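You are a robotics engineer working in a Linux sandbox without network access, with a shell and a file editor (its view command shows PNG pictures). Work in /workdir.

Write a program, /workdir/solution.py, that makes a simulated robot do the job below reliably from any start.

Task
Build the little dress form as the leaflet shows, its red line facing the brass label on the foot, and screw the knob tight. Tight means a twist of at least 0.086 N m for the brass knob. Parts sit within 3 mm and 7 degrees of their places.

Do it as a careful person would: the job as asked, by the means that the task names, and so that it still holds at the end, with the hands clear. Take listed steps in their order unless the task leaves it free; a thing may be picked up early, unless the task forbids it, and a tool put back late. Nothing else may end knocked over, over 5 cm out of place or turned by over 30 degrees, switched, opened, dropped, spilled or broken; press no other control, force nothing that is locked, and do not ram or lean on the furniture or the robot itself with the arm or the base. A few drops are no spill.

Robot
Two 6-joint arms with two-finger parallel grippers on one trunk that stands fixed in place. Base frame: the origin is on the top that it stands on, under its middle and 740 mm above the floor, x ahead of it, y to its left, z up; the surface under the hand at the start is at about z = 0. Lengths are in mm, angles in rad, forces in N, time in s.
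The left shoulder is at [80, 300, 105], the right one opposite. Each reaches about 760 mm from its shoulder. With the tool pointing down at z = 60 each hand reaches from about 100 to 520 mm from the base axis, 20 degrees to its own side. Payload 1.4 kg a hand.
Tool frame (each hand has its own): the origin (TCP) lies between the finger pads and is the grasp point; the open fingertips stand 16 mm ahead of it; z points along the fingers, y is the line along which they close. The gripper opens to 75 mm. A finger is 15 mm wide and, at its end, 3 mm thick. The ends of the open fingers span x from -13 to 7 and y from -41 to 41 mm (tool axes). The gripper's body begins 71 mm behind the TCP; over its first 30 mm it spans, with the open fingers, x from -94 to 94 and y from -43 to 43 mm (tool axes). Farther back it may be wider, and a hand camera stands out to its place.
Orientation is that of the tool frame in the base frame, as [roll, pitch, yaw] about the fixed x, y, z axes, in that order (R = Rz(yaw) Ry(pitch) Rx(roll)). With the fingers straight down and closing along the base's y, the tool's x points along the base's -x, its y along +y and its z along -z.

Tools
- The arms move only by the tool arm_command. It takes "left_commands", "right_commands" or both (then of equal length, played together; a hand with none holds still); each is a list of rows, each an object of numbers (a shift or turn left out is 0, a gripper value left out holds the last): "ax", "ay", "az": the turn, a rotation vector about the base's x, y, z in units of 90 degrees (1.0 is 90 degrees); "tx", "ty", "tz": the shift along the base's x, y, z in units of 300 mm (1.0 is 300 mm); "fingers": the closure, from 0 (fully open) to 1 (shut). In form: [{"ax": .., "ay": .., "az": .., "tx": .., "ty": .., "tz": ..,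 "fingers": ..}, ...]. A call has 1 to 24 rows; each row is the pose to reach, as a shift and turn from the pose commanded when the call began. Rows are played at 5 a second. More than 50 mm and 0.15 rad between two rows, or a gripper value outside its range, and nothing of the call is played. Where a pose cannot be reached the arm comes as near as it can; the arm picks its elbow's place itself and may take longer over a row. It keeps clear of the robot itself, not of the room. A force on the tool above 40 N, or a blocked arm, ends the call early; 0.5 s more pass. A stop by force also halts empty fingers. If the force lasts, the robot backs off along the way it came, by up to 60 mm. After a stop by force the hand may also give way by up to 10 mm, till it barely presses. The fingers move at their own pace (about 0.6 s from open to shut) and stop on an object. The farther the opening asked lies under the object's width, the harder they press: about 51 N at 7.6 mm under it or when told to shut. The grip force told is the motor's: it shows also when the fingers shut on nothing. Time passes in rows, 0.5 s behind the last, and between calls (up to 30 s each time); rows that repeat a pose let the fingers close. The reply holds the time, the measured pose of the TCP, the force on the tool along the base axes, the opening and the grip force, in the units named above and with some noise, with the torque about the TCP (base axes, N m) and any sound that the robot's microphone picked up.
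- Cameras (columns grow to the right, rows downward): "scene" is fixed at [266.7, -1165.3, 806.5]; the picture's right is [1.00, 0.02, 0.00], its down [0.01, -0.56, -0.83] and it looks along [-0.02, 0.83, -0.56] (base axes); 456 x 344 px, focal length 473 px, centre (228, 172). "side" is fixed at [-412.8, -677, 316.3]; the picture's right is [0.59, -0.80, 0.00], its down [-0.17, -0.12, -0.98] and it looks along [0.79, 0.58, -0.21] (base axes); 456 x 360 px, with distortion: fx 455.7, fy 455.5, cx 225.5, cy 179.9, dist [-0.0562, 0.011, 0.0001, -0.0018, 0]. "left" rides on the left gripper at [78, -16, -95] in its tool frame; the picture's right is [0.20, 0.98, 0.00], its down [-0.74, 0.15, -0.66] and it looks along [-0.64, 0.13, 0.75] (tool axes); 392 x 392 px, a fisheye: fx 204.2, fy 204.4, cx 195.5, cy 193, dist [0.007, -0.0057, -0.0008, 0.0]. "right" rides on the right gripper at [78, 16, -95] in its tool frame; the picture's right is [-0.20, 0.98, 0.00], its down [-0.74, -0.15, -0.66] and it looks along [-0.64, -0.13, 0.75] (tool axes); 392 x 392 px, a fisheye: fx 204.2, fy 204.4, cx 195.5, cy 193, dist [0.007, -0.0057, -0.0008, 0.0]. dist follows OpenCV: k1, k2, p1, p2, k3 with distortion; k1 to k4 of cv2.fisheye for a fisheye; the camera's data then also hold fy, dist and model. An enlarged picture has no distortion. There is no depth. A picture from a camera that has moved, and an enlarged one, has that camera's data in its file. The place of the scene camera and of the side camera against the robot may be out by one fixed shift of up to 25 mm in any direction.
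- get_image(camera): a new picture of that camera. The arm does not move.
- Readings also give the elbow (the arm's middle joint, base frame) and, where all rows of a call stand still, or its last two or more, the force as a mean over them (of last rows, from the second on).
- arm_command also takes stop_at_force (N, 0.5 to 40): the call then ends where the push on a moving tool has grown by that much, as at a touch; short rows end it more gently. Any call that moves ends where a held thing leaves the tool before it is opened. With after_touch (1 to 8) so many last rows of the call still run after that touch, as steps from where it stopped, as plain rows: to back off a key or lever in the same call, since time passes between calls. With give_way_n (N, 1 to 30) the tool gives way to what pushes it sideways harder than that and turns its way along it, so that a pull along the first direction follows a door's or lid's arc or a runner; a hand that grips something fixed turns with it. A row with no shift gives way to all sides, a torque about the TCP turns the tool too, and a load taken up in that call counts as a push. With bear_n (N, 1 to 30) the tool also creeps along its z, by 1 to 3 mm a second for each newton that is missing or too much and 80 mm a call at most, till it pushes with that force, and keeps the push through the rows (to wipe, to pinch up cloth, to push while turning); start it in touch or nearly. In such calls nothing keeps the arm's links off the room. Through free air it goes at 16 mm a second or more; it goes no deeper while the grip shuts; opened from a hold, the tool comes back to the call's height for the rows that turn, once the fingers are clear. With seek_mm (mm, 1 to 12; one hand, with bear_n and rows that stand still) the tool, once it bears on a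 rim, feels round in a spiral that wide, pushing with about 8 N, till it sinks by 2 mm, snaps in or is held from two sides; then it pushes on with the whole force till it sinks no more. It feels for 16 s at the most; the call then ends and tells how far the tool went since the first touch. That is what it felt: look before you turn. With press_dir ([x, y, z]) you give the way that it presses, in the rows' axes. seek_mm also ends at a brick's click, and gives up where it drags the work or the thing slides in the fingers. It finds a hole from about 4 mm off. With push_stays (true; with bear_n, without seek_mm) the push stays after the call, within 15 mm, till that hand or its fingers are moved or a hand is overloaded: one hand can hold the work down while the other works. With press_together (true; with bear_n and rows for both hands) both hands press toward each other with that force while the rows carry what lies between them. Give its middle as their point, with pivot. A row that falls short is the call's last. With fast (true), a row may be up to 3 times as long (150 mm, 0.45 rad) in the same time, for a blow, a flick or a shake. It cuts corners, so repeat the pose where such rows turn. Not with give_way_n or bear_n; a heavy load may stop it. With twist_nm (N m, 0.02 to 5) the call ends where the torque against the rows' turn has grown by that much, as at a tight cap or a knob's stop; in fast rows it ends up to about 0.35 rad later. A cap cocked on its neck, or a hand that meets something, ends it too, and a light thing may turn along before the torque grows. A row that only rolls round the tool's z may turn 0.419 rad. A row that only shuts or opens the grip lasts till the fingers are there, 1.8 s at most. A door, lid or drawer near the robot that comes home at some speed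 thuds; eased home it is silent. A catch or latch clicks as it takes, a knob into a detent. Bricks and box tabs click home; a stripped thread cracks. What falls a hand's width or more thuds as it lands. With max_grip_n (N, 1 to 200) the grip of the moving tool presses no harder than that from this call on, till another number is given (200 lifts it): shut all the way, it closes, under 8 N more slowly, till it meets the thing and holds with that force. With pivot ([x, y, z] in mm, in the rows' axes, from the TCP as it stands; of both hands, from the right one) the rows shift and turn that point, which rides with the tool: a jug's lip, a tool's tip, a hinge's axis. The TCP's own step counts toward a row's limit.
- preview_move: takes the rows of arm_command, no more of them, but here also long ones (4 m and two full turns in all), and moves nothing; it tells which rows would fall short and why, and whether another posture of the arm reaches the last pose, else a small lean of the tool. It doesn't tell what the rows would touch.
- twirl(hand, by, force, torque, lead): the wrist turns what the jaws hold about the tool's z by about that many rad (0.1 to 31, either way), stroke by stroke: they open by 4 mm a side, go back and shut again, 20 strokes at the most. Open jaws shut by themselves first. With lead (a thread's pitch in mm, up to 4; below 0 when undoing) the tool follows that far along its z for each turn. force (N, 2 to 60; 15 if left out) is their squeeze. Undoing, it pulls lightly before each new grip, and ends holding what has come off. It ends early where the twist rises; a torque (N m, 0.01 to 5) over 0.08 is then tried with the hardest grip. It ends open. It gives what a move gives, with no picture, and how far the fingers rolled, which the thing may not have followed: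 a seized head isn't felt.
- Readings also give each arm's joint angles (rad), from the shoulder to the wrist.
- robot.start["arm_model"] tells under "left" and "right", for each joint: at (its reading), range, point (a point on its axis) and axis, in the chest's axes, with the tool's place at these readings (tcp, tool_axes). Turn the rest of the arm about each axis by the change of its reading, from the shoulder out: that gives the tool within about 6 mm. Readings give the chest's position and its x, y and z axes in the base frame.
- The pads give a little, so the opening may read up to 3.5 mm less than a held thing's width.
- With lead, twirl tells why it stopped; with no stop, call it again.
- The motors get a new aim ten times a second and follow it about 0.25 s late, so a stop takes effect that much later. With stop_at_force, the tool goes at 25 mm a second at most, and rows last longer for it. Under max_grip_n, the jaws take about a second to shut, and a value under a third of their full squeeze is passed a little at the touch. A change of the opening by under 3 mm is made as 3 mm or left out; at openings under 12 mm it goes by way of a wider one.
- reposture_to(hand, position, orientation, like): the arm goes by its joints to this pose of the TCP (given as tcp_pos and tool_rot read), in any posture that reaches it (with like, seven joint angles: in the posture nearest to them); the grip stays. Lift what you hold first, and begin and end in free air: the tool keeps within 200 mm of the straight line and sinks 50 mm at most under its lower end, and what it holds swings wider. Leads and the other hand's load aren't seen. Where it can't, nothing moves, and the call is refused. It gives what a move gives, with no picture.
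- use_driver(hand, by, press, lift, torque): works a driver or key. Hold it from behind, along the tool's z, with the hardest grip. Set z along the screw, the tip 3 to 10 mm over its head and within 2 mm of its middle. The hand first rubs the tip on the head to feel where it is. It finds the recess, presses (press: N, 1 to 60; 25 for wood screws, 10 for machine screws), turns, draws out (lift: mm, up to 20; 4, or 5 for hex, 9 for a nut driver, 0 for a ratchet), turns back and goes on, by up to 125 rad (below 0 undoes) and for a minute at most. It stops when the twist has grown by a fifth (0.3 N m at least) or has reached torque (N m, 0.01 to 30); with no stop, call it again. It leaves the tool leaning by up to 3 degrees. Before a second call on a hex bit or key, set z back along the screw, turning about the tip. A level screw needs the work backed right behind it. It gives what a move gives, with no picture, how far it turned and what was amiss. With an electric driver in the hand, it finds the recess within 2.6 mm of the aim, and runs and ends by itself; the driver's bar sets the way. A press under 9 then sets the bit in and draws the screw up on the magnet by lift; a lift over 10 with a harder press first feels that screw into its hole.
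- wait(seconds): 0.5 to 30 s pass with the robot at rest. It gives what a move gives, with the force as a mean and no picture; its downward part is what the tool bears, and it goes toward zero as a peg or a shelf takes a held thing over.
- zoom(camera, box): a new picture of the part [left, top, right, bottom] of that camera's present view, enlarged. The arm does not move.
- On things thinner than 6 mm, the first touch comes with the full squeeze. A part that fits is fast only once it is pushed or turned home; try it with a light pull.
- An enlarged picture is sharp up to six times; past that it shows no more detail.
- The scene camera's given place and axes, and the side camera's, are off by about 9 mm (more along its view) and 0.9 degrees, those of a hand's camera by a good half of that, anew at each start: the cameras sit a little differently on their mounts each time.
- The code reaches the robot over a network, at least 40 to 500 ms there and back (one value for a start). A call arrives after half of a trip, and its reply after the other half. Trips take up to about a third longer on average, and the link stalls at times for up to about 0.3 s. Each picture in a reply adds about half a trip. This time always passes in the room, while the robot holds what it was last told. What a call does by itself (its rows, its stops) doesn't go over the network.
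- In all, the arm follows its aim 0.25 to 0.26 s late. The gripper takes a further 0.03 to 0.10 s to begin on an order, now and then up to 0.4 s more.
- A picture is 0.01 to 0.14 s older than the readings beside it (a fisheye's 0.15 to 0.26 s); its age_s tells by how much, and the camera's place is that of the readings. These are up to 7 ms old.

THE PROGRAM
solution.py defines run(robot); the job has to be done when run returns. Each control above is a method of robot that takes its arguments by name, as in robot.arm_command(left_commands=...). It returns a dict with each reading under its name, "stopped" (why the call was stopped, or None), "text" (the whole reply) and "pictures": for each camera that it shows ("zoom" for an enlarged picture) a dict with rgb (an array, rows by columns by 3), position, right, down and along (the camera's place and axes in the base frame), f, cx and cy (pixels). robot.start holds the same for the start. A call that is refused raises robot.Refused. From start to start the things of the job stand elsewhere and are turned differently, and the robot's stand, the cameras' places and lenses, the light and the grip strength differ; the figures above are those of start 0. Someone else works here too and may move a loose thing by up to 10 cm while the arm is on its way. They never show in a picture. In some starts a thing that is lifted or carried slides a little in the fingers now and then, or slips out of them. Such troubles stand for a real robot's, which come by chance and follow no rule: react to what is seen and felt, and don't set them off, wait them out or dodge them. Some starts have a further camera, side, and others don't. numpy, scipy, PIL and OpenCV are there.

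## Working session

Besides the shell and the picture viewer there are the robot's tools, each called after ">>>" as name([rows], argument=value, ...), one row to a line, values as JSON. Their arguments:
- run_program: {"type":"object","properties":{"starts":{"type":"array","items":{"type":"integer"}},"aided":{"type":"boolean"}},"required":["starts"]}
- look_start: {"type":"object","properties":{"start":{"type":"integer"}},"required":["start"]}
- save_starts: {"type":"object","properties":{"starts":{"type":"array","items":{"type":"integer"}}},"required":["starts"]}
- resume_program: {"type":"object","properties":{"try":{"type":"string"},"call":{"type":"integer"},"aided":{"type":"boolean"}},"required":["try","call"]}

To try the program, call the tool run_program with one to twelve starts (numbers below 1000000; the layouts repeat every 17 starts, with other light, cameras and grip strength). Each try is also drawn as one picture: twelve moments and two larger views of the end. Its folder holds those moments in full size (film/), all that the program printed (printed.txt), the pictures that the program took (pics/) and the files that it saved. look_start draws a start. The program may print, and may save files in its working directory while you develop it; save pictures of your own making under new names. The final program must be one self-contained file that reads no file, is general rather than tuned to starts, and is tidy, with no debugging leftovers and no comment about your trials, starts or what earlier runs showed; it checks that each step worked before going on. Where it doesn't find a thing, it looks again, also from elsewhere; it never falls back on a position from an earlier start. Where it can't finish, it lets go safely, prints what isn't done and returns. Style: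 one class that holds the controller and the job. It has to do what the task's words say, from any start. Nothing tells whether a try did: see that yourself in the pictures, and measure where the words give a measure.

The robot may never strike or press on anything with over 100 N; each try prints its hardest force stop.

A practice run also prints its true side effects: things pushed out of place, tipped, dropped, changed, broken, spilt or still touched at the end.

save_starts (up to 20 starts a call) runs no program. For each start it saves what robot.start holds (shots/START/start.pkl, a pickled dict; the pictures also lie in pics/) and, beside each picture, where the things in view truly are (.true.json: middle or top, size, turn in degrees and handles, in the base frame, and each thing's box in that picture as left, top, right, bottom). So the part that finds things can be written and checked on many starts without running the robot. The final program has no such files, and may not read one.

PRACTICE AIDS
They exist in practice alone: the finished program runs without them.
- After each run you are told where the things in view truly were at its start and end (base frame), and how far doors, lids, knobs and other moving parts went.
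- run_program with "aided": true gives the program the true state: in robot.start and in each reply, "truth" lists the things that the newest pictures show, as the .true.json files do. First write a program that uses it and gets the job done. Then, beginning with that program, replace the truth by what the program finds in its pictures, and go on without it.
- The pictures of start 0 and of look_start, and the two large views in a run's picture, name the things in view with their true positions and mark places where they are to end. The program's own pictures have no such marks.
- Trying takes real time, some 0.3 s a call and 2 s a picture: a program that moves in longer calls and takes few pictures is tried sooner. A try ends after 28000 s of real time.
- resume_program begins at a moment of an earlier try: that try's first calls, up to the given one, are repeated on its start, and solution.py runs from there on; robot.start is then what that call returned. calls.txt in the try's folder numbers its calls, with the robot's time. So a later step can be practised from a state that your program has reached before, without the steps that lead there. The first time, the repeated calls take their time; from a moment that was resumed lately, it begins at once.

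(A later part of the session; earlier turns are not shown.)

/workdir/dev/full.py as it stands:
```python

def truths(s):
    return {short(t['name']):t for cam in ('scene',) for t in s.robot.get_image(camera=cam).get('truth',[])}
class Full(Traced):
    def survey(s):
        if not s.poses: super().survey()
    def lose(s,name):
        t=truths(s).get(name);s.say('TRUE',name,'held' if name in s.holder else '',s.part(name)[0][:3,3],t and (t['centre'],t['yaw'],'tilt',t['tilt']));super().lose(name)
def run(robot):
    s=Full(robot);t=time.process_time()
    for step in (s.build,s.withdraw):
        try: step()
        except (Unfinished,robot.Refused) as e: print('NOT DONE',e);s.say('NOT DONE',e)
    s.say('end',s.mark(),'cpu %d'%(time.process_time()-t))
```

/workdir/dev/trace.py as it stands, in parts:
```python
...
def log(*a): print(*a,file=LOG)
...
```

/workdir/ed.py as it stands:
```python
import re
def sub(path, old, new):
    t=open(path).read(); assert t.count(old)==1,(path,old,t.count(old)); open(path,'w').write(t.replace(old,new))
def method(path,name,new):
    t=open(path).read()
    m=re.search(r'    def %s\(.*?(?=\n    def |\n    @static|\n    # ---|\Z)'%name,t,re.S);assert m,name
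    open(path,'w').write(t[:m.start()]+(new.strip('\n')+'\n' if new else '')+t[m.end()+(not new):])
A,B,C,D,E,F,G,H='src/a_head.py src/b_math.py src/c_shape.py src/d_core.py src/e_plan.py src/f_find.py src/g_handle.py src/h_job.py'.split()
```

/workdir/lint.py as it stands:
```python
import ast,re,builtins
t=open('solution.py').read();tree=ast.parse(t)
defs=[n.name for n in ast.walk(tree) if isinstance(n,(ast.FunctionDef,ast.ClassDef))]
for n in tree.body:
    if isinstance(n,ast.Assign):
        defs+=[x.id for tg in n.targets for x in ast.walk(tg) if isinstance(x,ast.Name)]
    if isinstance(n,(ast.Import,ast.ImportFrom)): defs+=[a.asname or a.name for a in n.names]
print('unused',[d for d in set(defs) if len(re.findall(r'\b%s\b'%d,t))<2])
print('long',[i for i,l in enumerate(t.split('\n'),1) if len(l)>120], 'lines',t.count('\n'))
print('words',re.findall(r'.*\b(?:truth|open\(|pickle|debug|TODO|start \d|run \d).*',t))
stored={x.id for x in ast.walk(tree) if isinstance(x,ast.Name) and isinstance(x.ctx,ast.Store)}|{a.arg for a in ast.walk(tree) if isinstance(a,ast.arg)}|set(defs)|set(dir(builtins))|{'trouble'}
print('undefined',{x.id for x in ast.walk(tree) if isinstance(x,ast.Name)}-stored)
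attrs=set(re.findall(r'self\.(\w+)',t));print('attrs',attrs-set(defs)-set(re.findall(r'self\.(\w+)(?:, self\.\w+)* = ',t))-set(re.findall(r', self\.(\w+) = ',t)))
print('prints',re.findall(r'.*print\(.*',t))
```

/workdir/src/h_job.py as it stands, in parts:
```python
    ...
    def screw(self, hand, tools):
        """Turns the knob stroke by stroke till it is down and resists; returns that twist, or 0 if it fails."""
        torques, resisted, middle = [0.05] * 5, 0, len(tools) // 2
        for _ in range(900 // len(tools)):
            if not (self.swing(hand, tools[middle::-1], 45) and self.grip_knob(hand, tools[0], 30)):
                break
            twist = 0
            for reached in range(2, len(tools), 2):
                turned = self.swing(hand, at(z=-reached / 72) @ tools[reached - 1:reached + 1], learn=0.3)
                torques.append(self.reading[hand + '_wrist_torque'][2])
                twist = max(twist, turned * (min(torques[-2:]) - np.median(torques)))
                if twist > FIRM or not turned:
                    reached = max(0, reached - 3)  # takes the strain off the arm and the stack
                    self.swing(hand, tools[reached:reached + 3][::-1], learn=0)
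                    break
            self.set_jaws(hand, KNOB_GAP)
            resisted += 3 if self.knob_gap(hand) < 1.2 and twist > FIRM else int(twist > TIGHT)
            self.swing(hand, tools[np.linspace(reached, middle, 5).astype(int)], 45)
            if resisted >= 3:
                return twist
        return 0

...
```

```bash
cd /workdir && cat > t52.py <<'E'
import glob,re,numpy as np
R=[]
for d in sorted(glob.glob('runs/06[069]_start*')+glob.glob('runs/06[1-5]_start*')+glob.glob('runs/07[0346]_start*')):
    try: t=open(d+'/log.txt').read()
    except: continue
    k=[int(x) for x in re.findall(r'inspect.*knob (\d+)',t)]
    S=[[int(x.strip('!')) for x in m.split()] for m in re.findall(r'stroke ([-\d !]+) F',t)]
    if len(k)<2 or len(S)<10 or 'NOT DONE' in t: continue
    base=np.median(sum(S[:-2],[]));over=(k[0]-k[-1]+180)%360-180
    last=S[-1];prev=S[-2]
    R.append((over,max(max(last),max(prev))-base,max(min(a,b) for s in (prev,last) for a,b in zip(s,s[1:]+[0]))-base,np.std(sum(S[:-2],[])),d[5:],base,prev,last))
R.sort(key=lambda r:r[0])
for r in R[:12]+R[-4:]: print(r[0],r[1],r[2],'%.1f'%r[3],*r[4:])
A=np.array([r[:4] for r in R]);print(len(A),np.percentile(A[:,0],[0,5,25,50,75,95,100]))
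for lo,hi in((0,12),(13,15),(16,18),(19,20),(21,30)):
    m=(A[:,0]>=lo)&(A[:,0]<=hi);print(lo,hi,m.sum(),A[m].mean(0).round(1))
E
python t52.py
```

```text
9 15.0 15.0 2.1 074_start124 4.0 [3, 9, 7, 1, 5, 3, 2, 6, 7] [2, 5, 8, 13, 8, 19, 19]
10 15.0 8.0 1.9 063_start73 5.0 [0, 5, 2, 7, 13, 13, 14, 12, 20] [17]
11 16.0 13.0 2.0 061_start78 4.0 [5, 3, 7, 5, 4, 7, 5, 3, 1] [4, 5, 5, 7, 12, 17, 20]
11 13.0 12.0 2.1 061_start85 4.0 [3, 5, 1, -1, 4, 4, 6, 6, 4] [4, 7, 4, 6, 15, 17, 16]
12 18.0 15.0 2.2 076_start150 4.0 [8, 4, 7, 0, 4, 4, 3, 3, 5] [1, 1, 6, 5, 10, 8, 15, 19, 22]
13 16.0 14.0 2.0 061_start73 5.0 [4, 4, 6, 6, 2, 5, 5, 4, 5] [3, 3, 5, 10, 12, 19, 21]
13 17.0 12.0 2.1 061_start74 4.0 [9, 5, 4, 3, 3, 7, 1, 5, -1] [6, 3, 9, 13, 16, 21]
13 19.0 16.0 2.0 061_start81 4.0 [5, 2, 4, 3, 4, 6, 4, 4, 1] [6, 3, 8, 11, 20, 23]
13 18.0 15.0 2.1 066_start89 4.0 [3, 5, 4, 5, 2, 5, 5, 2, 6] [2, 4, 4, 4, 11, 13, 19, 22]
13 17.0 15.0 2.3 069_start110 5.0 [4, 4, 3, 5, 4, 6, 2, 3, 6] [5, 7, 8, 9, 11, 12, 20, 22]
14 20.0 16.0 2.0 061_start77 4.0 [6, 4, 6, 4, 4, 2, 4, 5, 3] [4, 6, 4, 9, 13, 20, 24]
14 16.0 15.0 2.2 069_start104 4.0 [1, 4, 4, 6, 3, 4, 5, 3, 0] [5, 6, 11, 14, 15, 19, 20]
21 23.0 17.0 2.0 076_start151 5.0 [-2, 9, 9, 10, 11, 17, 20, 13, 24] [9, 13, 19, 22, 28]
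22 29.0 19.0 1.8 066_start94 4.0 [2, 1, 3, 4, 2, 3, 6, 5, 6] [6, 5, 8, 10, 16, 18, 23, 33]
22 30.0 24.0 2.1 070_start113 4.0 [6, 4, 5, 10, 15, 19, 16, 18, 25] [9, 16, 18, 20, 19, 28, 34]
22 24.0 16.0 2.0 076_start149 4.0 [4, 6, 7, 14, 12, 11, 16, 18, 28] [5, 6, 20, 26]
78 [ 9.   11.85 15.   18.   19.   21.   22.  ]
0 12 5 [10.6 15.4 12.6  2.1]
13 15 18 [13.9 18.5 15.2  2.1]
16 18 23 [17.1 22.9 17.7  2.1]
19 20 24 [19.4 23.9 19.   2.1]
21 30 8 [21.4 26.1 19.4  2. ]
```

```bash
cd /workdir && cat > p153.py <<'E'
from ed import *
sub(H,'''till it is down and resists; returns that twist, or 0 if it fails."""''','''till it is down and resists repeatedly; returns that twist, or else 0."""''')
sub(H,'''resisted += 3 if self''','''resisted += 2 if self''')
sub(H,'''if resisted >= 3:''','''if resisted >= 4:''')
E
PYTHONPATH=. python p153.py && ./mk && python lint.py | head -3 && ./mk dev/tools.py dev/trace.py dev/full.py
```

```text
unused ['__init__']
long [] lines 2115
words []
```

>>> run_program(starts=[157,158,159,160,161,162,163,164,165,166,167,168], aided=true)

```text
start 157: the program ran to its end; ended at 2672 s after 1668 calls; force stops 0; side effects: none; picture: runs/077_start157/film.png
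truly, at the start (base frame, mm): iron foot middle [407.0, 90.0, 42.0], turned 19.0 degrees; felt ring middle [147.0, 117.0, 9.0], turned -154.0 degrees; turned sleeve middle [151.0, 285.0, 18.0], turned 150.0 degrees; oval plate middle [277.0, -310.0, 11.0], turned -59.0 degrees; seat section middle [306.0, 466.0, 18.0], turned -7.0 degrees; hip section middle [422.0, -250.0, 19.0], turned 178.0 degrees; waist section middle [314.0, 335.0, 18.0], turned 41.0 degrees; midriff section middle [267.0, -198.0, 18.0], turned 110.0 degrees; bust section middle [255.0, 191.0, 20.0], turned -88.0 degrees; shoulder section middle [281.0, -68.0, 36.0], turned -16.0 degrees; neck section middle [236.0, 18.0, 9.0], turned 104.0 degrees; neck disc middle [121.0, 450.0, 5.0], turned 112.0 degrees; brass knob middle [181.0, -111.0, 11.0], turned -153.0 degrees; leaflet middle [613.0, 392.0, 133.0], turned -88.0 degrees; figure card middle [625.0, -128.0, 120.0], turned -90.0 degrees
truly, at the end (base frame, mm): iron foot middle [418.0, 36.0, 42.0], turned 26.0 degrees; felt ring middle [418.0, 36.0, 29.0], turned 42.0 degrees; turned sleeve middle [418.0, 35.0, 56.0], turned -51.0 degrees; oval plate middle [418.0, 36.0, 85.0], turned 27.0 degrees; seat section middle [417.0, 38.0, 104.0], turned 26.0 degrees; hip section middle [417.0, 38.0, 131.0], turned 24.0 degrees; waist section middle [417.0, 37.0, 158.0], turned 23.0 degrees; midriff section middle [418.0, 36.0, 184.0], turned 24.0 degrees; bust section middle [419.0, 34.0, 212.0], turned 25.0 degrees; shoulder section middle [419.0, 34.0, 258.0], turned 25.0 degrees; neck section middle [418.0, 35.0, 262.0], turned 114.0 degrees; neck disc middle [417.0, 36.0, 276.0], turned 17.0 degrees; brass knob middle [418.0, 36.0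, 295.0], turned -172.0 degrees
Seeking the foot again: it may have moved.
Seeking the ring again: it has left the hand.
Seeking the shoulder again: it has left the hand.
Seeking the knob again: it has left the hand.
Done: knob at 0.18 N m, sections within 0.4 mm and 2.5 degrees.

start 158: the program ran to its end; ended at 2088 s after 1568 calls; force stops 0; side effects: none; picture: runs/077_start158/film.png
truly, at the start (base frame, mm): iron foot middle [440.0, -38.0, 42.0], turned -46.0 degrees; felt ring middle [194.0, -282.0, 9.0], turned -102.0 degrees; turned sleeve middle [135.0, 182.0, 18.0], turned -23.0 degrees; oval plate middle [159.0, -116.0, 11.0], turned -134.0 degrees; seat section middle [299.0, 393.0, 18.0], turned 83.0 degrees; hip section middle [601.0, -390.0, 19.0], turned -168.0 degrees; waist section middle [445.0, 163.0, 18.0], turned -65.0 degrees; midriff section middle [429.0, -223.0, 18.0], turned 180.0 degrees; bust section middle [330.0, 254.0, 20.0], turned -43.0 degrees; shoulder section middle [244.0, 116.0, 36.0], turned -145.0 degrees; neck section middle [279.0, -73.0, 9.0], turned -85.0 degrees; neck disc middle [332.0, 134.0, 5.0], turned 148.0 degrees; brass knob middle [481.0, -310.0, 11.0], turned 143.0 degrees; leaflet middle [649.0, 311.0, 133.0], turned -91.0 degrees; figure card middle [654.0, -206.0, 120.0], turned -91.0 degrees
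truly, at the end (base frame, mm): iron foot middle [440.0, -38.0, 42.0], turned -46.0 degrees; felt ring middle [441.0, -37.0, 29.0], turned 34.0 degrees; turned sleeve middle [440.0, -38.0, 56.0], turned -51.0 degrees; oval plate middle [440.0, -38.0, 85.0], turned -48.0 degrees; seat section middle [442.0, -37.0, 104.0], turned -48.0 degrees; hip section middle [442.0, -37.0, 131.0], turned -50.0 degrees; waist section middle [441.0, -38.0, 158.0], turned -48.0 degrees; midriff section middle [439.0, -39.0, 184.0], turned -47.0 degrees; bust section middle [438.0, -41.0, 212.0], turned -46.0 degrees; shoulder section middle [439.0, -40.0, 258.0], turned -45.0 degrees; neck section middle [440.0, -38.0, 262.0], turned -106.0 degrees; neck disc middle [441.0, -39.0, 276.0], turned 150.0 degrees; brass knob middle [440.0, -38.0, 295.0], turned -171.0 degrees
Done: knob at 0.15 N m, sections within 1.5 mm and 3.6 degrees.

start 159: the program ran to its end; ended at 2060 s after 1375 calls; force stops 0; side effects: none; picture: runs/077_start159/film.png
truly, at the start (base frame, mm): iron foot middle [185.0, 157.0, 42.0], turned -109.0 degrees; felt ring middle [450.0, -308.0, 9.0], turned 133.0 degrees; turned sleeve middle [338.0, 217.0, 18.0], turned -93.0 degrees; oval plate middle [404.0, 91.0, 11.0], turned 40.0 degrees; seat section middle [486.0, 369.0, 18.0], turned 82.0 degrees; hip section middle [411.0, -23.0, 19.0], turned 135.0 degrees; waist section middle [564.0, 42.0, 18.0], turned 160.0 degrees; midriff section middle [333.0, -195.0, 18.0], turned 159.0 degrees; bust section middle [415.0, 519.0, 20.0], turned -153.0 degrees; shoulder section middle [166.0, -152.0, 36.0], turned -78.0 degrees; neck section middle [314.0, 66.0, 9.0], turned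 -23.0 degrees; neck disc middle [206.0, 315.0, 5.0], turned 23.0 degrees; brass knob middle [385.0, 236.0, 11.0], turned 5.0 degrees; leaflet middle [661.0, 441.0, 133.0], turned -90.0 degrees; figure card middle [668.0, -138.0, 120.0], turned -93.0 degrees
truly, at the end (base frame, mm): iron foot middle [185.0, 157.0, 42.0], turned -109.0 degrees; felt ring middle [186.0, 158.0, 29.0], turned -148.0 degrees; oval plate middle [186.0, 157.0, 85.0], turned 70.0 degrees; seat section middle [188.0, 157.0, 104.0], turned -108.0 degrees; hip section middle [187.0, 157.0, 131.0], turned -110.0 degrees; waist section middle [187.0, 157.0, 158.0], turned -110.0 degrees; midriff section middle [184.0, 158.0, 184.0], turned -110.0 degrees; bust section middle [183.0, 159.0, 212.0], turned -110.0 degrees; shoulder section middle [184.0, 159.0, 258.0], turned -109.0 degrees; neck section middle [186.0, 159.0, 262.0], turned 23.0 degrees; neck disc middle [186.0, 158.0, 276.0], turned 55.0 degrees; brass knob middle [186.0, 158.0, 295.0], turned -30.0 degrees
Seeking the waist again: it may have moved.
Seeking the knob again: it has left the hand.
Done: knob at 0.16 N m, sections within 0.6 mm and 1.2 degrees.

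start 160: the program ran to its end; ended at 2102 s after 1284 calls; force stops 0; side effects: none; picture: runs/077_start160/film.png
truly, at the start (base frame, mm): iron foot middle [379.0, 25.0, 42.0], turned 87.0 degrees; felt ring middle [518.0, 48.0, 9.0], turned -86.0 degrees; turned sleeve middle [196.0, 271.0, 18.0], turned 68.0 degrees; oval plate middle [227.0, -35.0, 11.0], turned 61.0 degrees; seat section middle [502.0, 158.0, 18.0], turned 81.0 degrees; hip section middle [451.0, -325.0, 19.0], turned 23.0 degrees; waist section middle [236.0, 106.0, 18.0], turned -147.0 degrees; midriff section middle [81.0, -141.0, 18.0], turned -165.0 degrees; bust section middle [336.0, 485.0, 20.0], turned -116.0 degrees; shoulder section middle [357.0, -220.0, 36.0], turned -91.0 degrees; neck section middle [428.0, 244.0, 9.0], turned -142.0 degrees; neck disc middle [364.0, 206.0, 5.0], turned -179.0 degrees; brass knob middle [460.0, -110.0, 11.0], turned -17.0 degrees; leaflet middle [654.0, 346.0, 133.0], turned -91.0 degrees; figure card middle [640.0, -158.0, 120.0], turned -88.0 degrees
truly, at the end (base frame, mm): iron foot middle [379.0, 25.0, 42.0], turned 87.0 degrees; felt ring middle [379.0, 25.0, 29.0], turned -89.0 degrees; turned sleeve middle [379.0, 25.0, 56.0], turned 34.0 degrees; oval plate middle [379.0, 25.0, 85.0], turned 89.0 degrees; seat section middle [377.0, 24.0, 104.0], turned 90.0 degrees; hip section middle [377.0, 24.0, 131.0], turned 88.0 degrees; waist section middle [378.0, 24.0, 158.0], turned 87.0 degrees; midriff section middle [380.0, 24.0, 184.0], turned 85.0 degrees; bust section middle [382.0, 25.0, 212.0], turned 85.0 degrees; shoulder section middle [381.0, 25.0, 258.0], turned 87.0 degrees; neck section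 middle [380.0, 26.0, 262.0], turned 178.0 degrees; neck disc middle [379.0, 25.0, 276.0], turned -168.0 degrees; brass knob middle [379.0, 25.0, 295.0], turned 137.0 degrees
Done: knob at 0.17 N m, sections within 0.5 mm and 2.5 degrees.

start 161: the program ran to its end; ended at 2203 s after 1337 calls; force stops 0; side effects: none; picture: runs/077_start161/film.png
truly, at the start (base frame, mm): iron foot middle [401.0, 4.0, 42.0], turned -15.0 degrees; felt ring middle [181.0, 41.0, 9.0], turned 29.0 degrees; turned sleeve middle [143.0, 381.0, 18.0], turned 102.0 degrees; oval plate middle [293.0, -266.0, 11.0], turned 88.0 degrees; seat section middle [447.0, 481.0, 18.0], turned -51.0 degrees; hip section middle [445.0, -144.0, 19.0], turned -36.0 degrees; waist section middle [472.0, 236.0, 18.0], turned -173.0 degrees; midriff section middle [205.0, -212.0, 18.0], turned -100.0 degrees; bust section middle [575.0, 90.0, 20.0], turned -172.0 degrees; shoulder section middle [236.0, 183.0, 36.0], turned -178.0 degrees; neck section middle [342.0, 401.0, 9.0], turned -161.0 degrees; neck disc middle [252.0, 468.0, 5.0], turned -81.0 degrees; brass knob middle [317.0, 193.0, 11.0], turned 154.0 degrees; leaflet middle [644.0, 445.0, 133.0], turned -92.0 degrees; figure card middle [662.0, -143.0, 120.0], turned -93.0 degrees
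truly, at the end (base frame, mm): iron foot middle [401.0, 4.0, 42.0], turned -16.0 degrees; felt ring middle [401.0, 4.0, 29.0], turned 14.0 degrees; turned sleeve middle [401.0, 4.0, 56.0], turned -166.0 degrees; oval plate middle [401.0, 5.0, 85.0], turned -17.0 degrees; seat section middle [401.0, 7.0, 104.0], turned -17.0 degrees; hip section middle [401.0, 7.0, 131.0], turned -19.0 degrees; waist section middle [401.0, 6.0, 158.0], turned -19.0 degrees; midriff section middle [400.0, 5.0, 184.0], turned -18.0 degrees; bust section middle [399.0, 3.0, 212.0], turned -17.0 degrees; shoulder section middle [399.0, 3.0, 258.0], turned -16.0 degrees; neck section middle [400.0, 6.0, 262.0], turned 131.0 degrees; neck disc middle [399.0, 5.0, 276.0], turned -123.0 degrees; brass knob middle [400.0, 5.0, 295.0], turned 106.0 degrees
Done: knob at 0.15 N m, sections within 1.5 mm and 3.7 degrees.

start 162: the program ran to its end; ended at 2087 s after 1278 calls; force stops 0; side effects: none; picture: runs/077_start162/film.png
truly, at the start (base frame, mm): iron foot middle [318.0, -103.0, 42.0], turned 5.0 degrees; felt ring middle [149.0, -372.0, 9.0], turned -1.0 degrees; turned sleeve middle [430.0, -61.0, 18.0], turned 61.0 degrees; oval plate middle [453.0, -164.0, 11.0], turned -78.0 degrees; seat section middle [344.0, 318.0, 18.0], turned 79.0 degrees; hip section middle [502.0, -285.0, 19.0], turned 102.0 degrees; waist section middle [342.0, 209.0, 18.0], turned 164.0 degrees; midriff section middle [420.0, -469.0, 18.0], turned 27.0 degrees; bust section middle [119.0, 146.0, 20.0], turned 149.0 degrees; shoulder section middle [379.0, -303.0, 36.0], turned -97.0 degrees; neck section middle [161.0, -55.0, 9.0], turned 106.0 degrees; neck disc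 middle [330.0, 34.0, 5.0], turned 172.0 degrees; brass knob middle [393.0, 107.0, 11.0], turned -86.0 degrees; leaflet middle [653.0, 226.0, 133.0], turned -90.0 degrees; figure card middle [658.0, -186.0, 120.0], turned -86.0 degrees
truly, at the end (base frame, mm): iron foot middle [318.0, -103.0, 42.0], turned 5.0 degrees; felt ring middle [318.0, -103.0, 29.0], turned 42.0 degrees; turned sleeve middle [319.0, -103.0, 56.0], turned 49.0 degrees; oval plate middle [319.0, -103.0, 85.0], turned -175.0 degrees; seat section middle [318.0, -100.0, 104.0], turned 4.0 degrees; hip section middle [318.0, -100.0, 131.0], turned 2.0 degrees; waist section middle [318.0, -101.0, 158.0], turned 2.0 degrees; midriff section middle [318.0, -103.0, 184.0], turned 3.0 degrees; bust section middle [318.0, -105.0, 212.0], turned 4.0 degrees; shoulder section middle [318.0, -104.0, 258.0], turned 6.0 degrees; neck section middle [318.0, -103.0, 262.0], turned 54.0 degrees; neck disc middle [317.0, -102.0, 276.0], turned 177.0 degrees; brass knob middle [318.0, -102.0, 295.0], turned 94.0 degrees
Seeking the ring again: it has left the hand.
Seeking the ring again: it has left the hand.
Done: knob at 0.15 N m, sections within 0.5 mm and 2.3 degrees.

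start 163: the program ran to its end; ended at 2069 s after 1323 calls; force stops 0; side effects: none; picture: runs/077_start163/film.png
truly, at the start (base frame, mm): iron foot middle [134.0, 128.0, 42.0], turned -157.0 degrees; felt ring middle [330.0, -180.0, 9.0], turned -92.0 degrees; turned sleeve middle [267.0, 74.0, 18.0], turned -105.0 degrees; oval plate middle [372.0, -41.0, 11.0], turned -35.0 degrees; seat section middle [244.0, 582.0, 18.0], turned -34.0 degrees; hip section middle [438.0, -158.0, 19.0], turned -77.0 degrees; waist section middle [273.0, 269.0, 18.0], turned -77.0 degrees; midriff section middle [342.0, 110.0, 18.0], turned 116.0 degrees; bust section middle [421.0, 450.0, 20.0], turned 180.0 degrees; shoulder section middle [182.0, -29.0, 36.0], turned -55.0 degrees; neck section middle [424.0, 114.0, 9.0], turned -75.0 degrees; neck disc middle [160.0, 255.0, 5.0], turned -74.0 degrees; brass knob middle [482.0, 83.0, 11.0], turned -145.0 degrees; leaflet middle [609.0, 470.0, 133.0], turned -90.0 degrees; figure card middle [620.0, -58.0, 120.0], turned -90.0 degrees
truly, at the end (base frame, mm): iron foot middle [134.0, 128.0, 42.0], turned -158.0 degrees; felt ring middle [135.0, 128.0, 29.0], turned -27.0 degrees; turned sleeve middle [134.0, 127.0, 56.0], turned -102.0 degrees; oval plate middle [134.0, 128.0, 85.0], turned 23.0 degrees; seat section middle [135.0, 126.0, 104.0], turned -157.0 degrees; hip section middle [135.0, 126.0, 131.0], turned -159.0 degrees; waist section middle [135.0, 126.0, 158.0], turned -159.0 degrees; midriff section middle [134.0, 128.0, 184.0], turned -159.0 degrees; bust section middle [133.0, 130.0, 212.0], turned -159.0 degrees; shoulder section middle [134.0, 129.0, 258.0], turned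 -157.0 degrees; neck section middle [134.0, 127.0, 262.0], turned -33.0 degrees; neck disc middle [135.0, 126.0, 276.0], turned -95.0 degrees; brass knob middle [135.0, 127.0, 295.0], turned -103.0 degrees
Done: knob at 0.18 N m, sections within 0.8 mm and 1.7 degrees.

start 164: the program ran to its end; ended at 1987 s after 1372 calls; force stops 0; side effects: none; picture: runs/077_start164/film.png
truly, at the start (base frame, mm): iron foot middle [325.0, -13.0, 42.0], turned -88.0 degrees; felt ring middle [316.0, -376.0, 9.0], turned 156.0 degrees; turned sleeve middle [148.0, 212.0, 18.0], turned 122.0 degrees; oval plate middle [409.0, -238.0, 11.0], turned 86.0 degrees; seat section middle [267.0, 452.0, 18.0], turned 150.0 degrees; hip section middle [307.0, -169.0, 19.0], turned -179.0 degrees; waist section middle [186.0, 117.0, 18.0], turned 145.0 degrees; midriff section middle [519.0, -9.0, 18.0], turned -143.0 degrees; bust section middle [424.0, 309.0, 20.0], turned -79.0 degrees; shoulder section middle [182.0, -77.0, 36.0], turned 91.0 degrees; neck section middle [339.0, 255.0, 9.0], turned 159.0 degrees; neck disc middle [382.0, 82.0, 5.0], turned -5.0 degrees; brass knob middle [430.0, 150.0, 11.0], turned -17.0 degrees; figure card middle [550.0, -241.0, 120.0], turned -90.0 degrees; leaflet middle [579.0, 297.0, 133.0], turned -88.0 degrees
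truly, at the end (base frame, mm): iron foot middle [324.0, -13.0, 42.0], turned -89.0 degrees; felt ring middle [325.0, -13.0, 29.0], turned -137.0 degrees; turned sleeve middle [324.0, -13.0, 56.0], turned 70.0 degrees; oval plate middle [325.0, -13.0, 85.0], turned 90.0 degrees; seat section middle [326.0, -13.0, 104.0], turned -90.0 degrees; hip section middle [326.0, -14.0, 131.0], turned -92.0 degrees; waist section middle [325.0, -14.0, 158.0], turned -93.0 degrees; midriff section middle [323.0, -13.0, 184.0], turned -92.0 degrees; bust section middle [321.0, -13.0, 212.0], turned -91.0 degrees; shoulder section middle [322.0, -13.0, 258.0], turned -91.0 degrees; neck section middle [324.0, -13.0, 262.0], turned 131.0 degrees; neck disc middle [324.0, -13.0, 276.0], turned 4.0 degrees; brass knob middle [324.0, -13.0, 295.0], turned 81.0 degrees
Seeking the plate again: it may have moved.
Seeking the knob again: it has left the hand.
Seeking the knob again: it has left the hand.
Done: knob at 0.25 N m, sections within 0.9 mm and 4.0 degrees.

start 165: the program ran to its end; ended at 1910 s after 1334 calls; force stops 0; side effects: none; picture: runs/077_start165/film.png
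truly, at the start (base frame, mm): iron foot middle [184.0, -38.0, 42.0], turned 40.0 degrees; felt ring middle [399.0, -31.0, 9.0], turned 1.0 degrees; turned sleeve middle [241.0, 135.0, 18.0], turned 38.0 degrees; oval plate middle [31.0, -118.0, 11.0], turned 101.0 degrees; seat section middle [241.0, 423.0, 18.0], turned -95.0 degrees; hip section middle [177.0, -370.0, 19.0], turned 145.0 degrees; waist section middle [340.0, 207.0, 18.0], turned -132.0 degrees; midriff section middle [362.0, -274.0, 18.0], turned 52.0 degrees; bust section middle [335.0, 328.0, 20.0], turned -118.0 degrees; shoulder section middle [204.0, -184.0, 36.0], turned 9.0 degrees; neck section middle [105.0, 144.0, 9.0], turned -83.0 degrees; neck disc middle [334.0, 96.0, 5.0], turned 69.0 degrees; brass knob middle [386.0, -115.0, 11.0], turned 68.0 degrees; leaflet middle [559.0, 320.0, 133.0], turned -90.0 degrees; figure card middle [567.0, -195.0, 120.0], turned -92.0 degrees
truly, at the end (base frame, mm): iron foot middle [184.0, -38.0, 42.0], turned 40.0 degrees; felt ring middle [185.0, -38.0, 29.0], turned 20.0 degrees; turned sleeve middle [184.0, -38.0, 56.0], turned 25.0 degrees; oval plate middle [184.0, -38.0, 85.0], turned -138.0 degrees; seat section middle [183.0, -37.0, 104.0], turned 43.0 degrees; hip section middle [183.0, -37.0, 131.0], turned 41.0 degrees; waist section middle [183.0, -37.0, 158.0], turned 41.0 degrees; midriff section middle [185.0, -38.0, 184.0], turned 40.0 degrees; bust section middle [186.0, -40.0, 212.0], turned 39.0 degrees; shoulder section middle [186.0, -39.0, 258.0], turned 39.0 degrees; neck section middle [185.0, -38.0, 262.0], turned 169.0 degrees; neck disc middle [184.0, -38.0, 276.0], turned 92.0 degrees; brass knob middle [185.0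, -38.0, 295.0], turned 92.0 degrees
Done: knob at 0.20 N m, sections within 1.0 mm and 3.4 degrees.

start 166: the program ran to its end; ended at 2281 s after 1306 calls; force stops 0; side effects: none; picture: runs/077_start166/film.png
truly, at the start (base frame, mm): iron foot middle [298.0, 233.0, 42.0], turned -90.0 degrees; felt ring middle [233.0, 15.0, 9.0], turned -71.0 degrees; turned sleeve middle [459.0, 181.0, 18.0], turned 88.0 degrees; oval plate middle [402.0, 84.0, 11.0], turned 103.0 degrees; seat section middle [361.0, 446.0, 18.0], turned -113.0 degrees; hip section middle [132.0, 43.0, 19.0], turned 32.0 degrees; waist section middle [483.0, 303.0, 18.0], turned 51.0 degrees; midriff section middle [260.0, -226.0, 18.0], turned -131.0 degrees; bust section middle [482.0, 444.0, 20.0], turned -92.0 degrees; shoulder section middle [487.0, -88.0, 36.0], turned 2.0 degrees; neck section middle [309.0, 338.0, 9.0], turned 100.0 degrees; neck disc middle [198.0, 313.0, 5.0], turned 162.0 degrees; brass knob middle [510.0, 85.0, 11.0], turned 115.0 degrees; leaflet middle [659.0, 420.0, 133.0], turned -90.0 degrees; figure card middle [668.0, -142.0, 120.0], turned -93.0 degrees
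truly, at the end (base frame, mm): iron foot middle [298.0, 233.0, 42.0], turned -90.0 degrees; felt ring middle [298.0, 233.0, 29.0], turned -19.0 degrees; turned sleeve middle [298.0, 233.0, 56.0], turned 90.0 degrees; oval plate middle [297.0, 233.0, 85.0], turned 90.0 degrees; seat section middle [299.0, 232.0, 104.0], turned -91.0 degrees; hip section middle [299.0, 232.0, 131.0], turned -93.0 degrees; waist section middle [299.0, 232.0, 158.0], turned -93.0 degrees; midriff section middle [297.0, 232.0, 184.0], turned -91.0 degrees; bust section middle [295.0, 232.0, 212.0], turned -91.0 degrees; shoulder section middle [296.0, 232.0, 258.0], turned -90.0 degrees; neck section middle [298.0, 232.0, 262.0], turned 141.0 degrees; neck disc middle [299.0, 232.0, 276.0], turned 160.0 degrees; brass knob middle [298.0, 232.0, 295.0], turned 126.0 degrees
Done: knob at 0.16 N m, sections within 1.2 mm and 2.9 degrees.

start 167: the program ran to its end; ended at 2229 s after 1671 calls; force stops 0; side effects: none; picture: runs/077_start167/film.png
truly, at the start (base frame, mm): iron foot middle [392.0, 109.0, 42.0], turned 81.0 degrees; felt ring middle [175.0, 79.0, 9.0], turned -136.0 degrees; turned sleeve middle [479.0, -9.0, 18.0], turned -49.0 degrees; oval plate middle [259.0, -217.0, 11.0], turned -134.0 degrees; seat section middle [387.0, 436.0, 18.0], turned 118.0 degrees; hip section middle [403.0, -275.0, 19.0], turned -78.0 degrees; waist section middle [204.0, 191.0, 18.0], turned 70.0 degrees; midriff section middle [464.0, -88.0, 18.0], turned 176.0 degrees; bust section middle [268.0, 364.0, 20.0], turned -109.0 degrees; shoulder section middle [294.0, -47.0, 36.0], turned -25.0 degrees; neck section middle [424.0, 230.0, 9.0], turned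 68.0 degrees; neck disc middle [410.0, 319.0, 5.0], turned -122.0 degrees; brass knob middle [523.0, 221.0, 11.0], turned -39.0 degrees; leaflet middle [571.0, 523.0, 133.0], turned -89.0 degrees; figure card middle [634.0, -91.0, 120.0], turned -91.0 degrees
truly, at the end (base frame, mm): iron foot middle [392.0, 109.0, 42.0], turned 81.0 degrees; felt ring middle [392.0, 110.0, 29.0], turned 180.0 degrees; turned sleeve middle [392.0, 109.0, 56.0], turned -31.0 degrees; oval plate middle [392.0, 109.0, 85.0], turned -98.0 degrees; seat section middle [389.0, 109.0, 104.0], turned 83.0 degrees; hip section middle [389.0, 109.0, 131.0], turned 81.0 degrees; waist section middle [390.0, 109.0, 158.0], turned 79.0 degrees; midriff section middle [392.0, 109.0, 184.0], turned 78.0 degrees; bust section middle [394.0, 109.0, 212.0], turned 78.0 degrees; shoulder section middle [394.0, 109.0, 258.0], turned 79.0 degrees; neck section middle [392.0, 109.0, 262.0], turned 50.0 degrees; neck disc middle [391.0, 109.0, 276.0], turned -98.0 degrees; brass knob middle [392.0, 109.0, 295.0], turned -164.0 degrees
Seeking the ring again: it may have moved.
Done: knob at 0.17 N m, sections within 1.0 mm and 2.3 degrees.

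start 168: the program ran to its end; ended at 1914 s after 1365 calls; force stops 0; side effects: none; picture: runs/077_start168/film.png
truly, at the start (base frame, mm): iron foot middle [274.0, 119.0, 42.0], turned -2.0 degrees; felt ring middle [117.0, 68.0, 9.0], turned 39.0 degrees; turned sleeve middle [452.0, 278.0, 18.0], turned 31.0 degrees; oval plate middle [446.0, -287.0, 11.0], turned -118.0 degrees; seat section middle [336.0, 309.0, 18.0], turned -57.0 degrees; hip section middle [301.0, -14.0, 19.0], turned -163.0 degrees; waist section middle [424.0, -26.0, 18.0], turned -179.0 degrees; midriff section middle [229.0, -156.0, 18.0], turned 15.0 degrees; bust section middle [408.0, 437.0, 20.0], turned -94.0 degrees; shoulder section middle [217.0, -359.0, 36.0], turned 6.0 degrees; neck section middle [205.0, 13.0, 9.0], turned 135.0 degrees; neck disc middle [439.0, 129.0, 5.0], turned -165.0 degrees; brass knob middle [329.0, -89.0, 11.0], turned -165.0 degrees; leaflet middle [605.0, 363.0, 133.0], turned -90.0 degrees; figure card middle [611.0, -60.0, 120.0], turned -86.0 degrees
truly, at the end (base frame, mm): iron foot middle [274.0, 118.0, 42.0], turned -2.0 degrees; felt ring middle [274.0, 119.0, 29.0], turned 22.0 degrees; turned sleeve middle [274.0, 118.0, 56.0], turned -5.0 degrees; oval plate middle [274.0, 118.0, 85.0], turned 178.0 degrees; seat section middle [274.0, 120.0, 104.0], turned -3.0 degrees; hip section middle [274.0, 120.0, 131.0], turned -5.0 degrees; waist section middle [274.0, 119.0, 158.0], turned -2.0 degrees; midriff section middle [274.0, 116.0, 184.0], turned -2.0 degrees; bust section middle [274.0, 114.0, 212.0], turned -2.0 degrees; shoulder section middle [274.0, 115.0, 258.0], turned -1.0 degrees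; neck section middle [274.0, 117.0, 262.0], turned 171.0 degrees; neck disc middle [275.0, 117.0, 276.0], turned -107.0 degrees; brass knob middle [274.0, 117.0, 295.0], turned -122.0 degrees
Done: knob at 0.25 N m, sections within 1.2 mm and 2.3 degrees.
```

```bash
cd /workdir && ./sm 077 | grep ==; for d in runs/077_start*; do echo "${d##*start}: $(grep inspect $d/log.txt | grep -o 'knob [0-9]*' | tr '\n' ' ') | $(grep stroke $d/log.txt | tail -2 | cut -c16-120 | sed 's/F.*//' | tr '\n' '|')"; done; for s in 157 159 162 164; do echo == $s; W=140 ./lg 77 $s 'TRUE|SOUND|STOP|put_aside|hand_over'; done
```

```text
== 157:   2672 end #1668 cpu 176 |  SOUND x1, STOPPED x9, align! x1, lose foot x1, lose knob x1, lose ring x1, lose shoulder x1, lower! x2, move! x2, pick! x1, put_aside x1, rock x1, route! x1, still_held! x3,
== 158:   2088 end #1568 cpu 144 |  STOPPED x2, lower! x3, rock x2,
== 159:   2060 end #1375 cpu 122 |  SOUND x1, STOPPED x7, confirm! x1, lose knob x1, lose waist x1, move! x1, pick! x2, rock x1, still_held! x1, take_view! x7,
== 160:   2102 end #1284 cpu 107 |  STOPPED x5, rock x1,
== 161:   2202 end #1337 cpu 116 |  STOPPED x1, lower! x1, rock x1,
== 162:   2087 end #1278 cpu 115 |  OUT OF x1, SOUND x2, STOPPED x3, align! x1, lose ring x2, lower! x1, move! x2, put_aside x1, rock x1, route! x1, settle! x1, still_held! x2,
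== 163:   2069 end #1323 cpu 116 |  STOPPED x3, lower! x1, move! x5, rock x1, route! x5, take_view! x9,
== 164:   1987 end #1372 cpu 132 |  STOPPED x2, confirm! x1, lose knob x2, lose plate x1, move! x2, pick! x2, rock x1, route! x1, still_held! x2,
== 165:   1910 end #1334 cpu 116 |  STOPPED x1, rock x1,
== 166:   2281 end #1306 cpu 120 |  rock x1,
== 167:   2229 end #1671 cpu 140 |  STOPPED x1, confirm! x1, lose ring x1, lower! x5, pick! x1, rock x1,
== 168:   1914 end #1365 cpu 114 |  STOPPED x3, lower! x1, rock x1,
157: knob 180 knob 163 knob 163  |  2 5 4 10 14 17 19 19 | 15 23 22 |
158: knob 254 knob 234 knob 234 knob 234  |  3 3 7 13 10 12 16 22 26 | 9 11 17 28 19 |
159: knob 99 knob 78 knob 79  |  2 10 16 12 17 12 21 27 | 8 20 28 |
160: knob 72 knob 50 knob 50  |  16 22 20 | 16 18 21 17 17 22 35 |
161: knob 140 knob 122 knob 122  |  10 7 7 12 14 19 16 20 25 | 18 14 20 28 |
162: knob 106 knob 88 knob 88  |  3 6 7 13 15 21 21 | 11 14 20 27 |
163: knob 72 knob 54 knob 54  |  5 2 7 11 15 20 24 | 15 25 22 |
164: knob 197 knob 172 knob 172  |  3 8 15 23 35 | 15 28 31 |
165: knob 75 knob 53 knob 53  |  5 3 3 11 8 14 19 26 | 10 18 28 24 |
166: knob 236 knob 216 knob 216  |  7 8 12 9 20 15 13 24 24 | 15 12 20 30 |
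167: knob 135 knob 117 knob 117  |  4 7 8 9 10 16 20 21 | 13 23 21 |
168: knob 263 knob 238 knob 239  |  3 3 5 13 12 15 28 26 | 19 18 22 17 17 16 30 39 |
== 157
   102  STOPPED stopped in row 3 (right hand): the held thing left the tool; the commanded pose is now the measured one
   107  STOPPED stopped in row 3 (right hand): the held thing left the tool; the commanded pose is now the measured one
   112  STOPPED stopped in row 4 (right hand): the held thing left the tool; the commanded pose is now the measured one
   133 put_aside ring #91
   135  STOPPED stopped in row 4 (right hand): the held thing left the tool; the commanded pose is now the measured one
   136  SOUND heard: thud
   144   TRUE foot  [408.45  90.05   0.06] ([418.0, 36.0, 42.0], 26.0, 'tilt', 0)
   144   TRUE ring held [138.99 116.97 130.25] ([390.0, 96.0, 22.0], 146.0, 'tilt', 38)
   432  STOPPED stopped in row 2 (left hand): the held thing left the tool; the commanded pose is now the measured one
   437  STOPPED stopped in row 3 (left hand): the held thing left the tool; the commanded pose is now the measured one
   441  STOPPED stopped in row 3 (left hand): the held thing left the tool; the commanded pose is now the measured one
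  1458  STOPPED stopped in row 5 (right hand): the held thing left the tool; the commanded pose is now the measured one
  1468  TRUE shoulder held [416.46  37.2  262.  ] ([285.0, -61.0, 36.0], -16.0, 'tilt', 0)
  1809  STOPPED stopped in row 4 (right hand): the held thing left the tool; the commanded pose is now the measured one
  1811  TRUE knob held [ 167.55 -117.1    49.64] ([187.0, -109.0, 11.0], 119.0, 'tilt', 90)
== 159
    89  STOPPED stopped in row 2 (right hand): the held thing left the tool; the commanded pose is now the measured one
    93  STOPPED stopped in row 3 (right hand): the held thing left the tool; the commanded pose is now the measured one
    98  STOPPED stopped in row 5 (right hand): the held thing left the tool; the commanded pose is now the measured one
   102  STOPPED stopped in row 3 (right hand): the held thing left the tool; the commanded pose is now the measured one
   130  STOPPED stopped in row 2 (right hand): the held thing left the tool; the commanded pose is now the measured one
   134  STOPPED stopped in row 3 (right hand): the held thing left the tool; the commanded pose is now the measured one
   638  TRUE waist  [421.25  -1.03  -0.  ] ([339.0, 15.0, 18.0], 177.0, 'tilt', 0)
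  1188  STOPPED stopped in row 9 (right hand): the held thing left the tool; the commanded pose is now the measured one
  1188  SOUND heard: thud
  1195  TRUE knob held [183.01 154.57 318.98] ([276.0, 71.0, 14.0], -76.0, 'tilt', 0)
== 162
   108  STOPPED stopped in row 4 (right hand): the held thing left the tool; the commanded pose is now the measured one
   118  STOPPED stopped in row 4 (right hand): the held thing left the tool; the commanded pose is now the measured one
   181 put_aside ring #120
   193  STOPPED stopped in row 11 (right hand): the held thing left the tool; the commanded pose is now the measured one
   193  SOUND heard: thud
   209   TRUE ring held [ 151.24 -375.92   40.59] None
   251  SOUND heard: thud
   253  TRUE ring held [ 318.71 -104.31  109.59] ([396.0, -365.0, 9.0], -52.0, 'tilt', 180)
== 164
   251  TRUE plate  [ 407.69 -234.74   -0.07] ([326.0, -288.0, 11.0], 91.0, 'tilt', 0)
   996  STOPPED stopped in row 5 (left hand): the held thing left the tool; the commanded pose is now the measured one
  1009  TRUE knob held [ 335.66 -252.17   43.46] ([474.0, 116.0, 11.0], 40.0, 'tilt', 90)
  1145  STOPPED stopped in row 4 (left hand): the held thing left the tool; the commanded pose is now the measured one
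  1147  TRUE knob held [319.74 155.27  48.02] ([325.0, 118.0, 11.0], 74.0, 'tilt', 90)
```

```bash
cd /workdir && awk '/plan ring/{f=1} f' runs/077_start157/log.txt | cut -c1-140 | head -42; echo; W=140 ./lg 77 162 | awk '/plan ring/{f=1} f' | head -64
```

```text
    77 plan ring #53 [146.49 116.53   0.  ] right tilt 33 w 54 score 0.99 stack False
    77 pick ring #53
    89  arrive right [-6.79 -0.56 -2.01]
        p030 r foot 1.00 bust 0.81 ring 0.93 wais 0.82 neck 0.91 slee 0.93
        p031 r ring 1.00
        p032 r ring 1.00
   100  gap 48.6 2.4
   102  STOPPED stopped in row 3 (right hand): the held thing left the tool; the commanded pose is now the measured one
   104  gap 47.9 2.5
   107  STOPPED stopped in row 3 (right hand): the held thing left the tool; the commanded pose is now the measured one
   109  gap 47.7 3.0
   112  STOPPED stopped in row 4 (right hand): the held thing left the tool; the commanded pose is now the measured one
   114  gap 49.2 1.4
       p033 r ring 0.99
   115 put_on ring #79
        p034 r foot 0.96 bust 0.74 wais 0.93 seat 0.81
   123  arrive right [ 0.35  1.85 -7.05]
        p035 r ring 0.97
        p036 r ring 0.96 !foot 0.04 ring 0.95 !foot 0.02
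        p037 l ring 1.00 !foot 0.12 ring 1.00 !foot 0.09
   128  watch False [ 0.34  2.91 81.17  0.08  0.93 -0.75] F [1.6, 2.3, -0.2] 
        p038 r ring 0.97
        p039 r ring 0.95 !foot 0.04 ring 0.96 !foot 0.04
        p040 l ring 1.00 !foot 0.15 ring 1.00 !foot 0.11
   128  watch False [ 0.27  3.01 81.27  0.19  0.96 -0.28] F [1.6, 2.3, -0.2] 
   128  align FAILED ring
   133 put_aside ring #91
   135  STOPPED stopped in row 4 (right hand): the held thing left the tool; the commanded pose is now the measured one
   136  SOUND heard: thud
   136  gap 43.3 0.0
   140  set_down ring #95
         p041 r !foot 0.07 bust 0.81 wais 0.83 neck 0.92 slee 0.99
         p042 r !foot 0.21
   144   TRUE foot  [408.45  90.05   0.06] ([418.0, 36.0, 42.0], 26.0, 'tilt', 0)
   144   lose foot #99
         p043 r <foot 519,204 q0.16 t0>
         p044 r <foot 486,270 q0.21 t0>
   144   TRUE ring held [138.99 116.97 130.25] ([390.0, 96.0, 22.0], 146.0, 'tilt', 38)
   144   lose ring #102
   150   still_held FAILED ring
   156 arrive right [-2.35  4.62  6.67]
       p045 l ?bust 0.50 wais 0.96

    85 plan ring #61 [ 151.34 -376.29   -0.01] right tilt 24 w 54 score 0.83 stack False
    85 pick ring #61
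   105  gap 48.8 2.3
   108  STOPPED stopped in row 4 (right hand): the held thing left the tool; the commanded pose is now the measured one
   110  gap 48.8 2.3
   114  gap 49.0 2.2
   118  STOPPED stopped in row 4 (right hand): the held thing left the tool; the commanded pose is now the measured one
   120  gap 47.2 3.9
   124  gap 49.6 1.7
   125 put_on ring #85
   141  watch True [ 1.76 -1.79 87.25 -0.22  0.61 -0.47] F [-0.9, 1.1, 0.5] 
   148  press (2, 2)  3.9 [-0.67  0.15 66.15  0.19  0.16  0.  ] F [0.0, 0.9, 0.4]
   157  press (2, 2)  3.5 [-0.36 -0.16 66.61  0.12 -0.03 -0.01] F [-0.6, 0.3, 0.8]
   157  watch True [ 0.29 -0.08 67.83  0.2  -0.07 -0.03] F [-0.6, 0.3, 0.8] 
   160  press (3, 2)  6.1 [ 0.39 -0.67 61.77  0.21 -0.19 -0.03] F [-0.5, 0.8, 1.3]
   161  glide True [ 1.38 -1.28 59.6  -0.05 -0.57  0.23] F [-0.9, -0.2, 1.7]
   162  press (2, 2)  0.4 [ 1.31 -1.3  59.21 -0.09 -0.53  0.23] F [-0.9, 0.5, 1.7]
   162  watch True [ 5.73 -3.68 61.41 10.76  2.76  0.13] F [-0.9, 0.5, 1.7] 
   162  lower FAILED ring
   172  watch True [-0.23 -2.28 67.98  9.7   4.01  3.62] F [-0.1, 0.6, 0.9] 
   177  OUT OF REACH
   179  settle FAILED right
   179  align FAILED ring
   181 put_aside ring #120
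   184  gap 44.1 7.7
   184  route FAILED left
   184  move FAILED left
   193  STOPPED stopped in row 11 (right hand): the held thing left the tool; the commanded pose is now the measured one
   193  SOUND heard: thud
   195  move FAILED right
   202  arrive left [-4.5  -3.42  6.52]
   202  set_down ring #127
   209   TRUE ring held [ 151.24 -375.92   40.59] None
   209   lose ring #131
   212   still_held FAILED ring
   213 arrive left [ 5.17  2.17 -4.61]
   218 plan ring #137 [ 376.43 -497.88    0.  ] right tilt 33 w 54 score 0.93 stack False
   218 pick ring #137
   240  gap 46.8 3.5
   244  gap 49.0 1.3
   245 put_on ring #153
   251  SOUND heard: thud
   253  TRUE ring held [ 318.71 -104.31  109.59] ([396.0, -365.0, 9.0], -52.0, 'tilt', 180)
   253  lose ring #158
   256  still_held FAILED ring
   272 seated False False
   272 plan ring #170 [ 399.08 -366.65    0.  ] right tilt 27 w 54 score 0.94 stack False
   272 pick ring #170
   300  gap 47.7 2.3
   304  gap 48.4 1.0
   307  gap 48.8 0.9
   312  gap 46.8 2.6
   315  gap 46.8 2.5
   319  gap 48.9 1.1
   323  gap 49.6 0.0
   327  gap 46.6 2.5
   330  gap 49.5 0.2
   335  gap 46.4 2.1
   336 put_on ring #202
   351  watch True [ 2.05 -9.28 89.6   0.67  0.91 -1.75] F [1.0, 1.7, 0.2] 
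   356  press (2, 2)  4.0 [ 0.05 -0.18 67.23 -0.02 -0.18  0.02] F [0.1, -0.2, 1.0]
   356  watch True [-2.86  9.58 66.32 -1.14 -0.66 -4.23] F [0.1, -0.2, 1.0] 
   365  press (2, 2)  3.5 [-0.25 -0.41 66.05 -0.22  0.12  0.05] F [-0.1, 0.1, 0.3]
   365  watch True [ 0.   -0.26 66.38 -0.13  0.08 -0.06] F [-0.1, 0.1, 0.3] 
```

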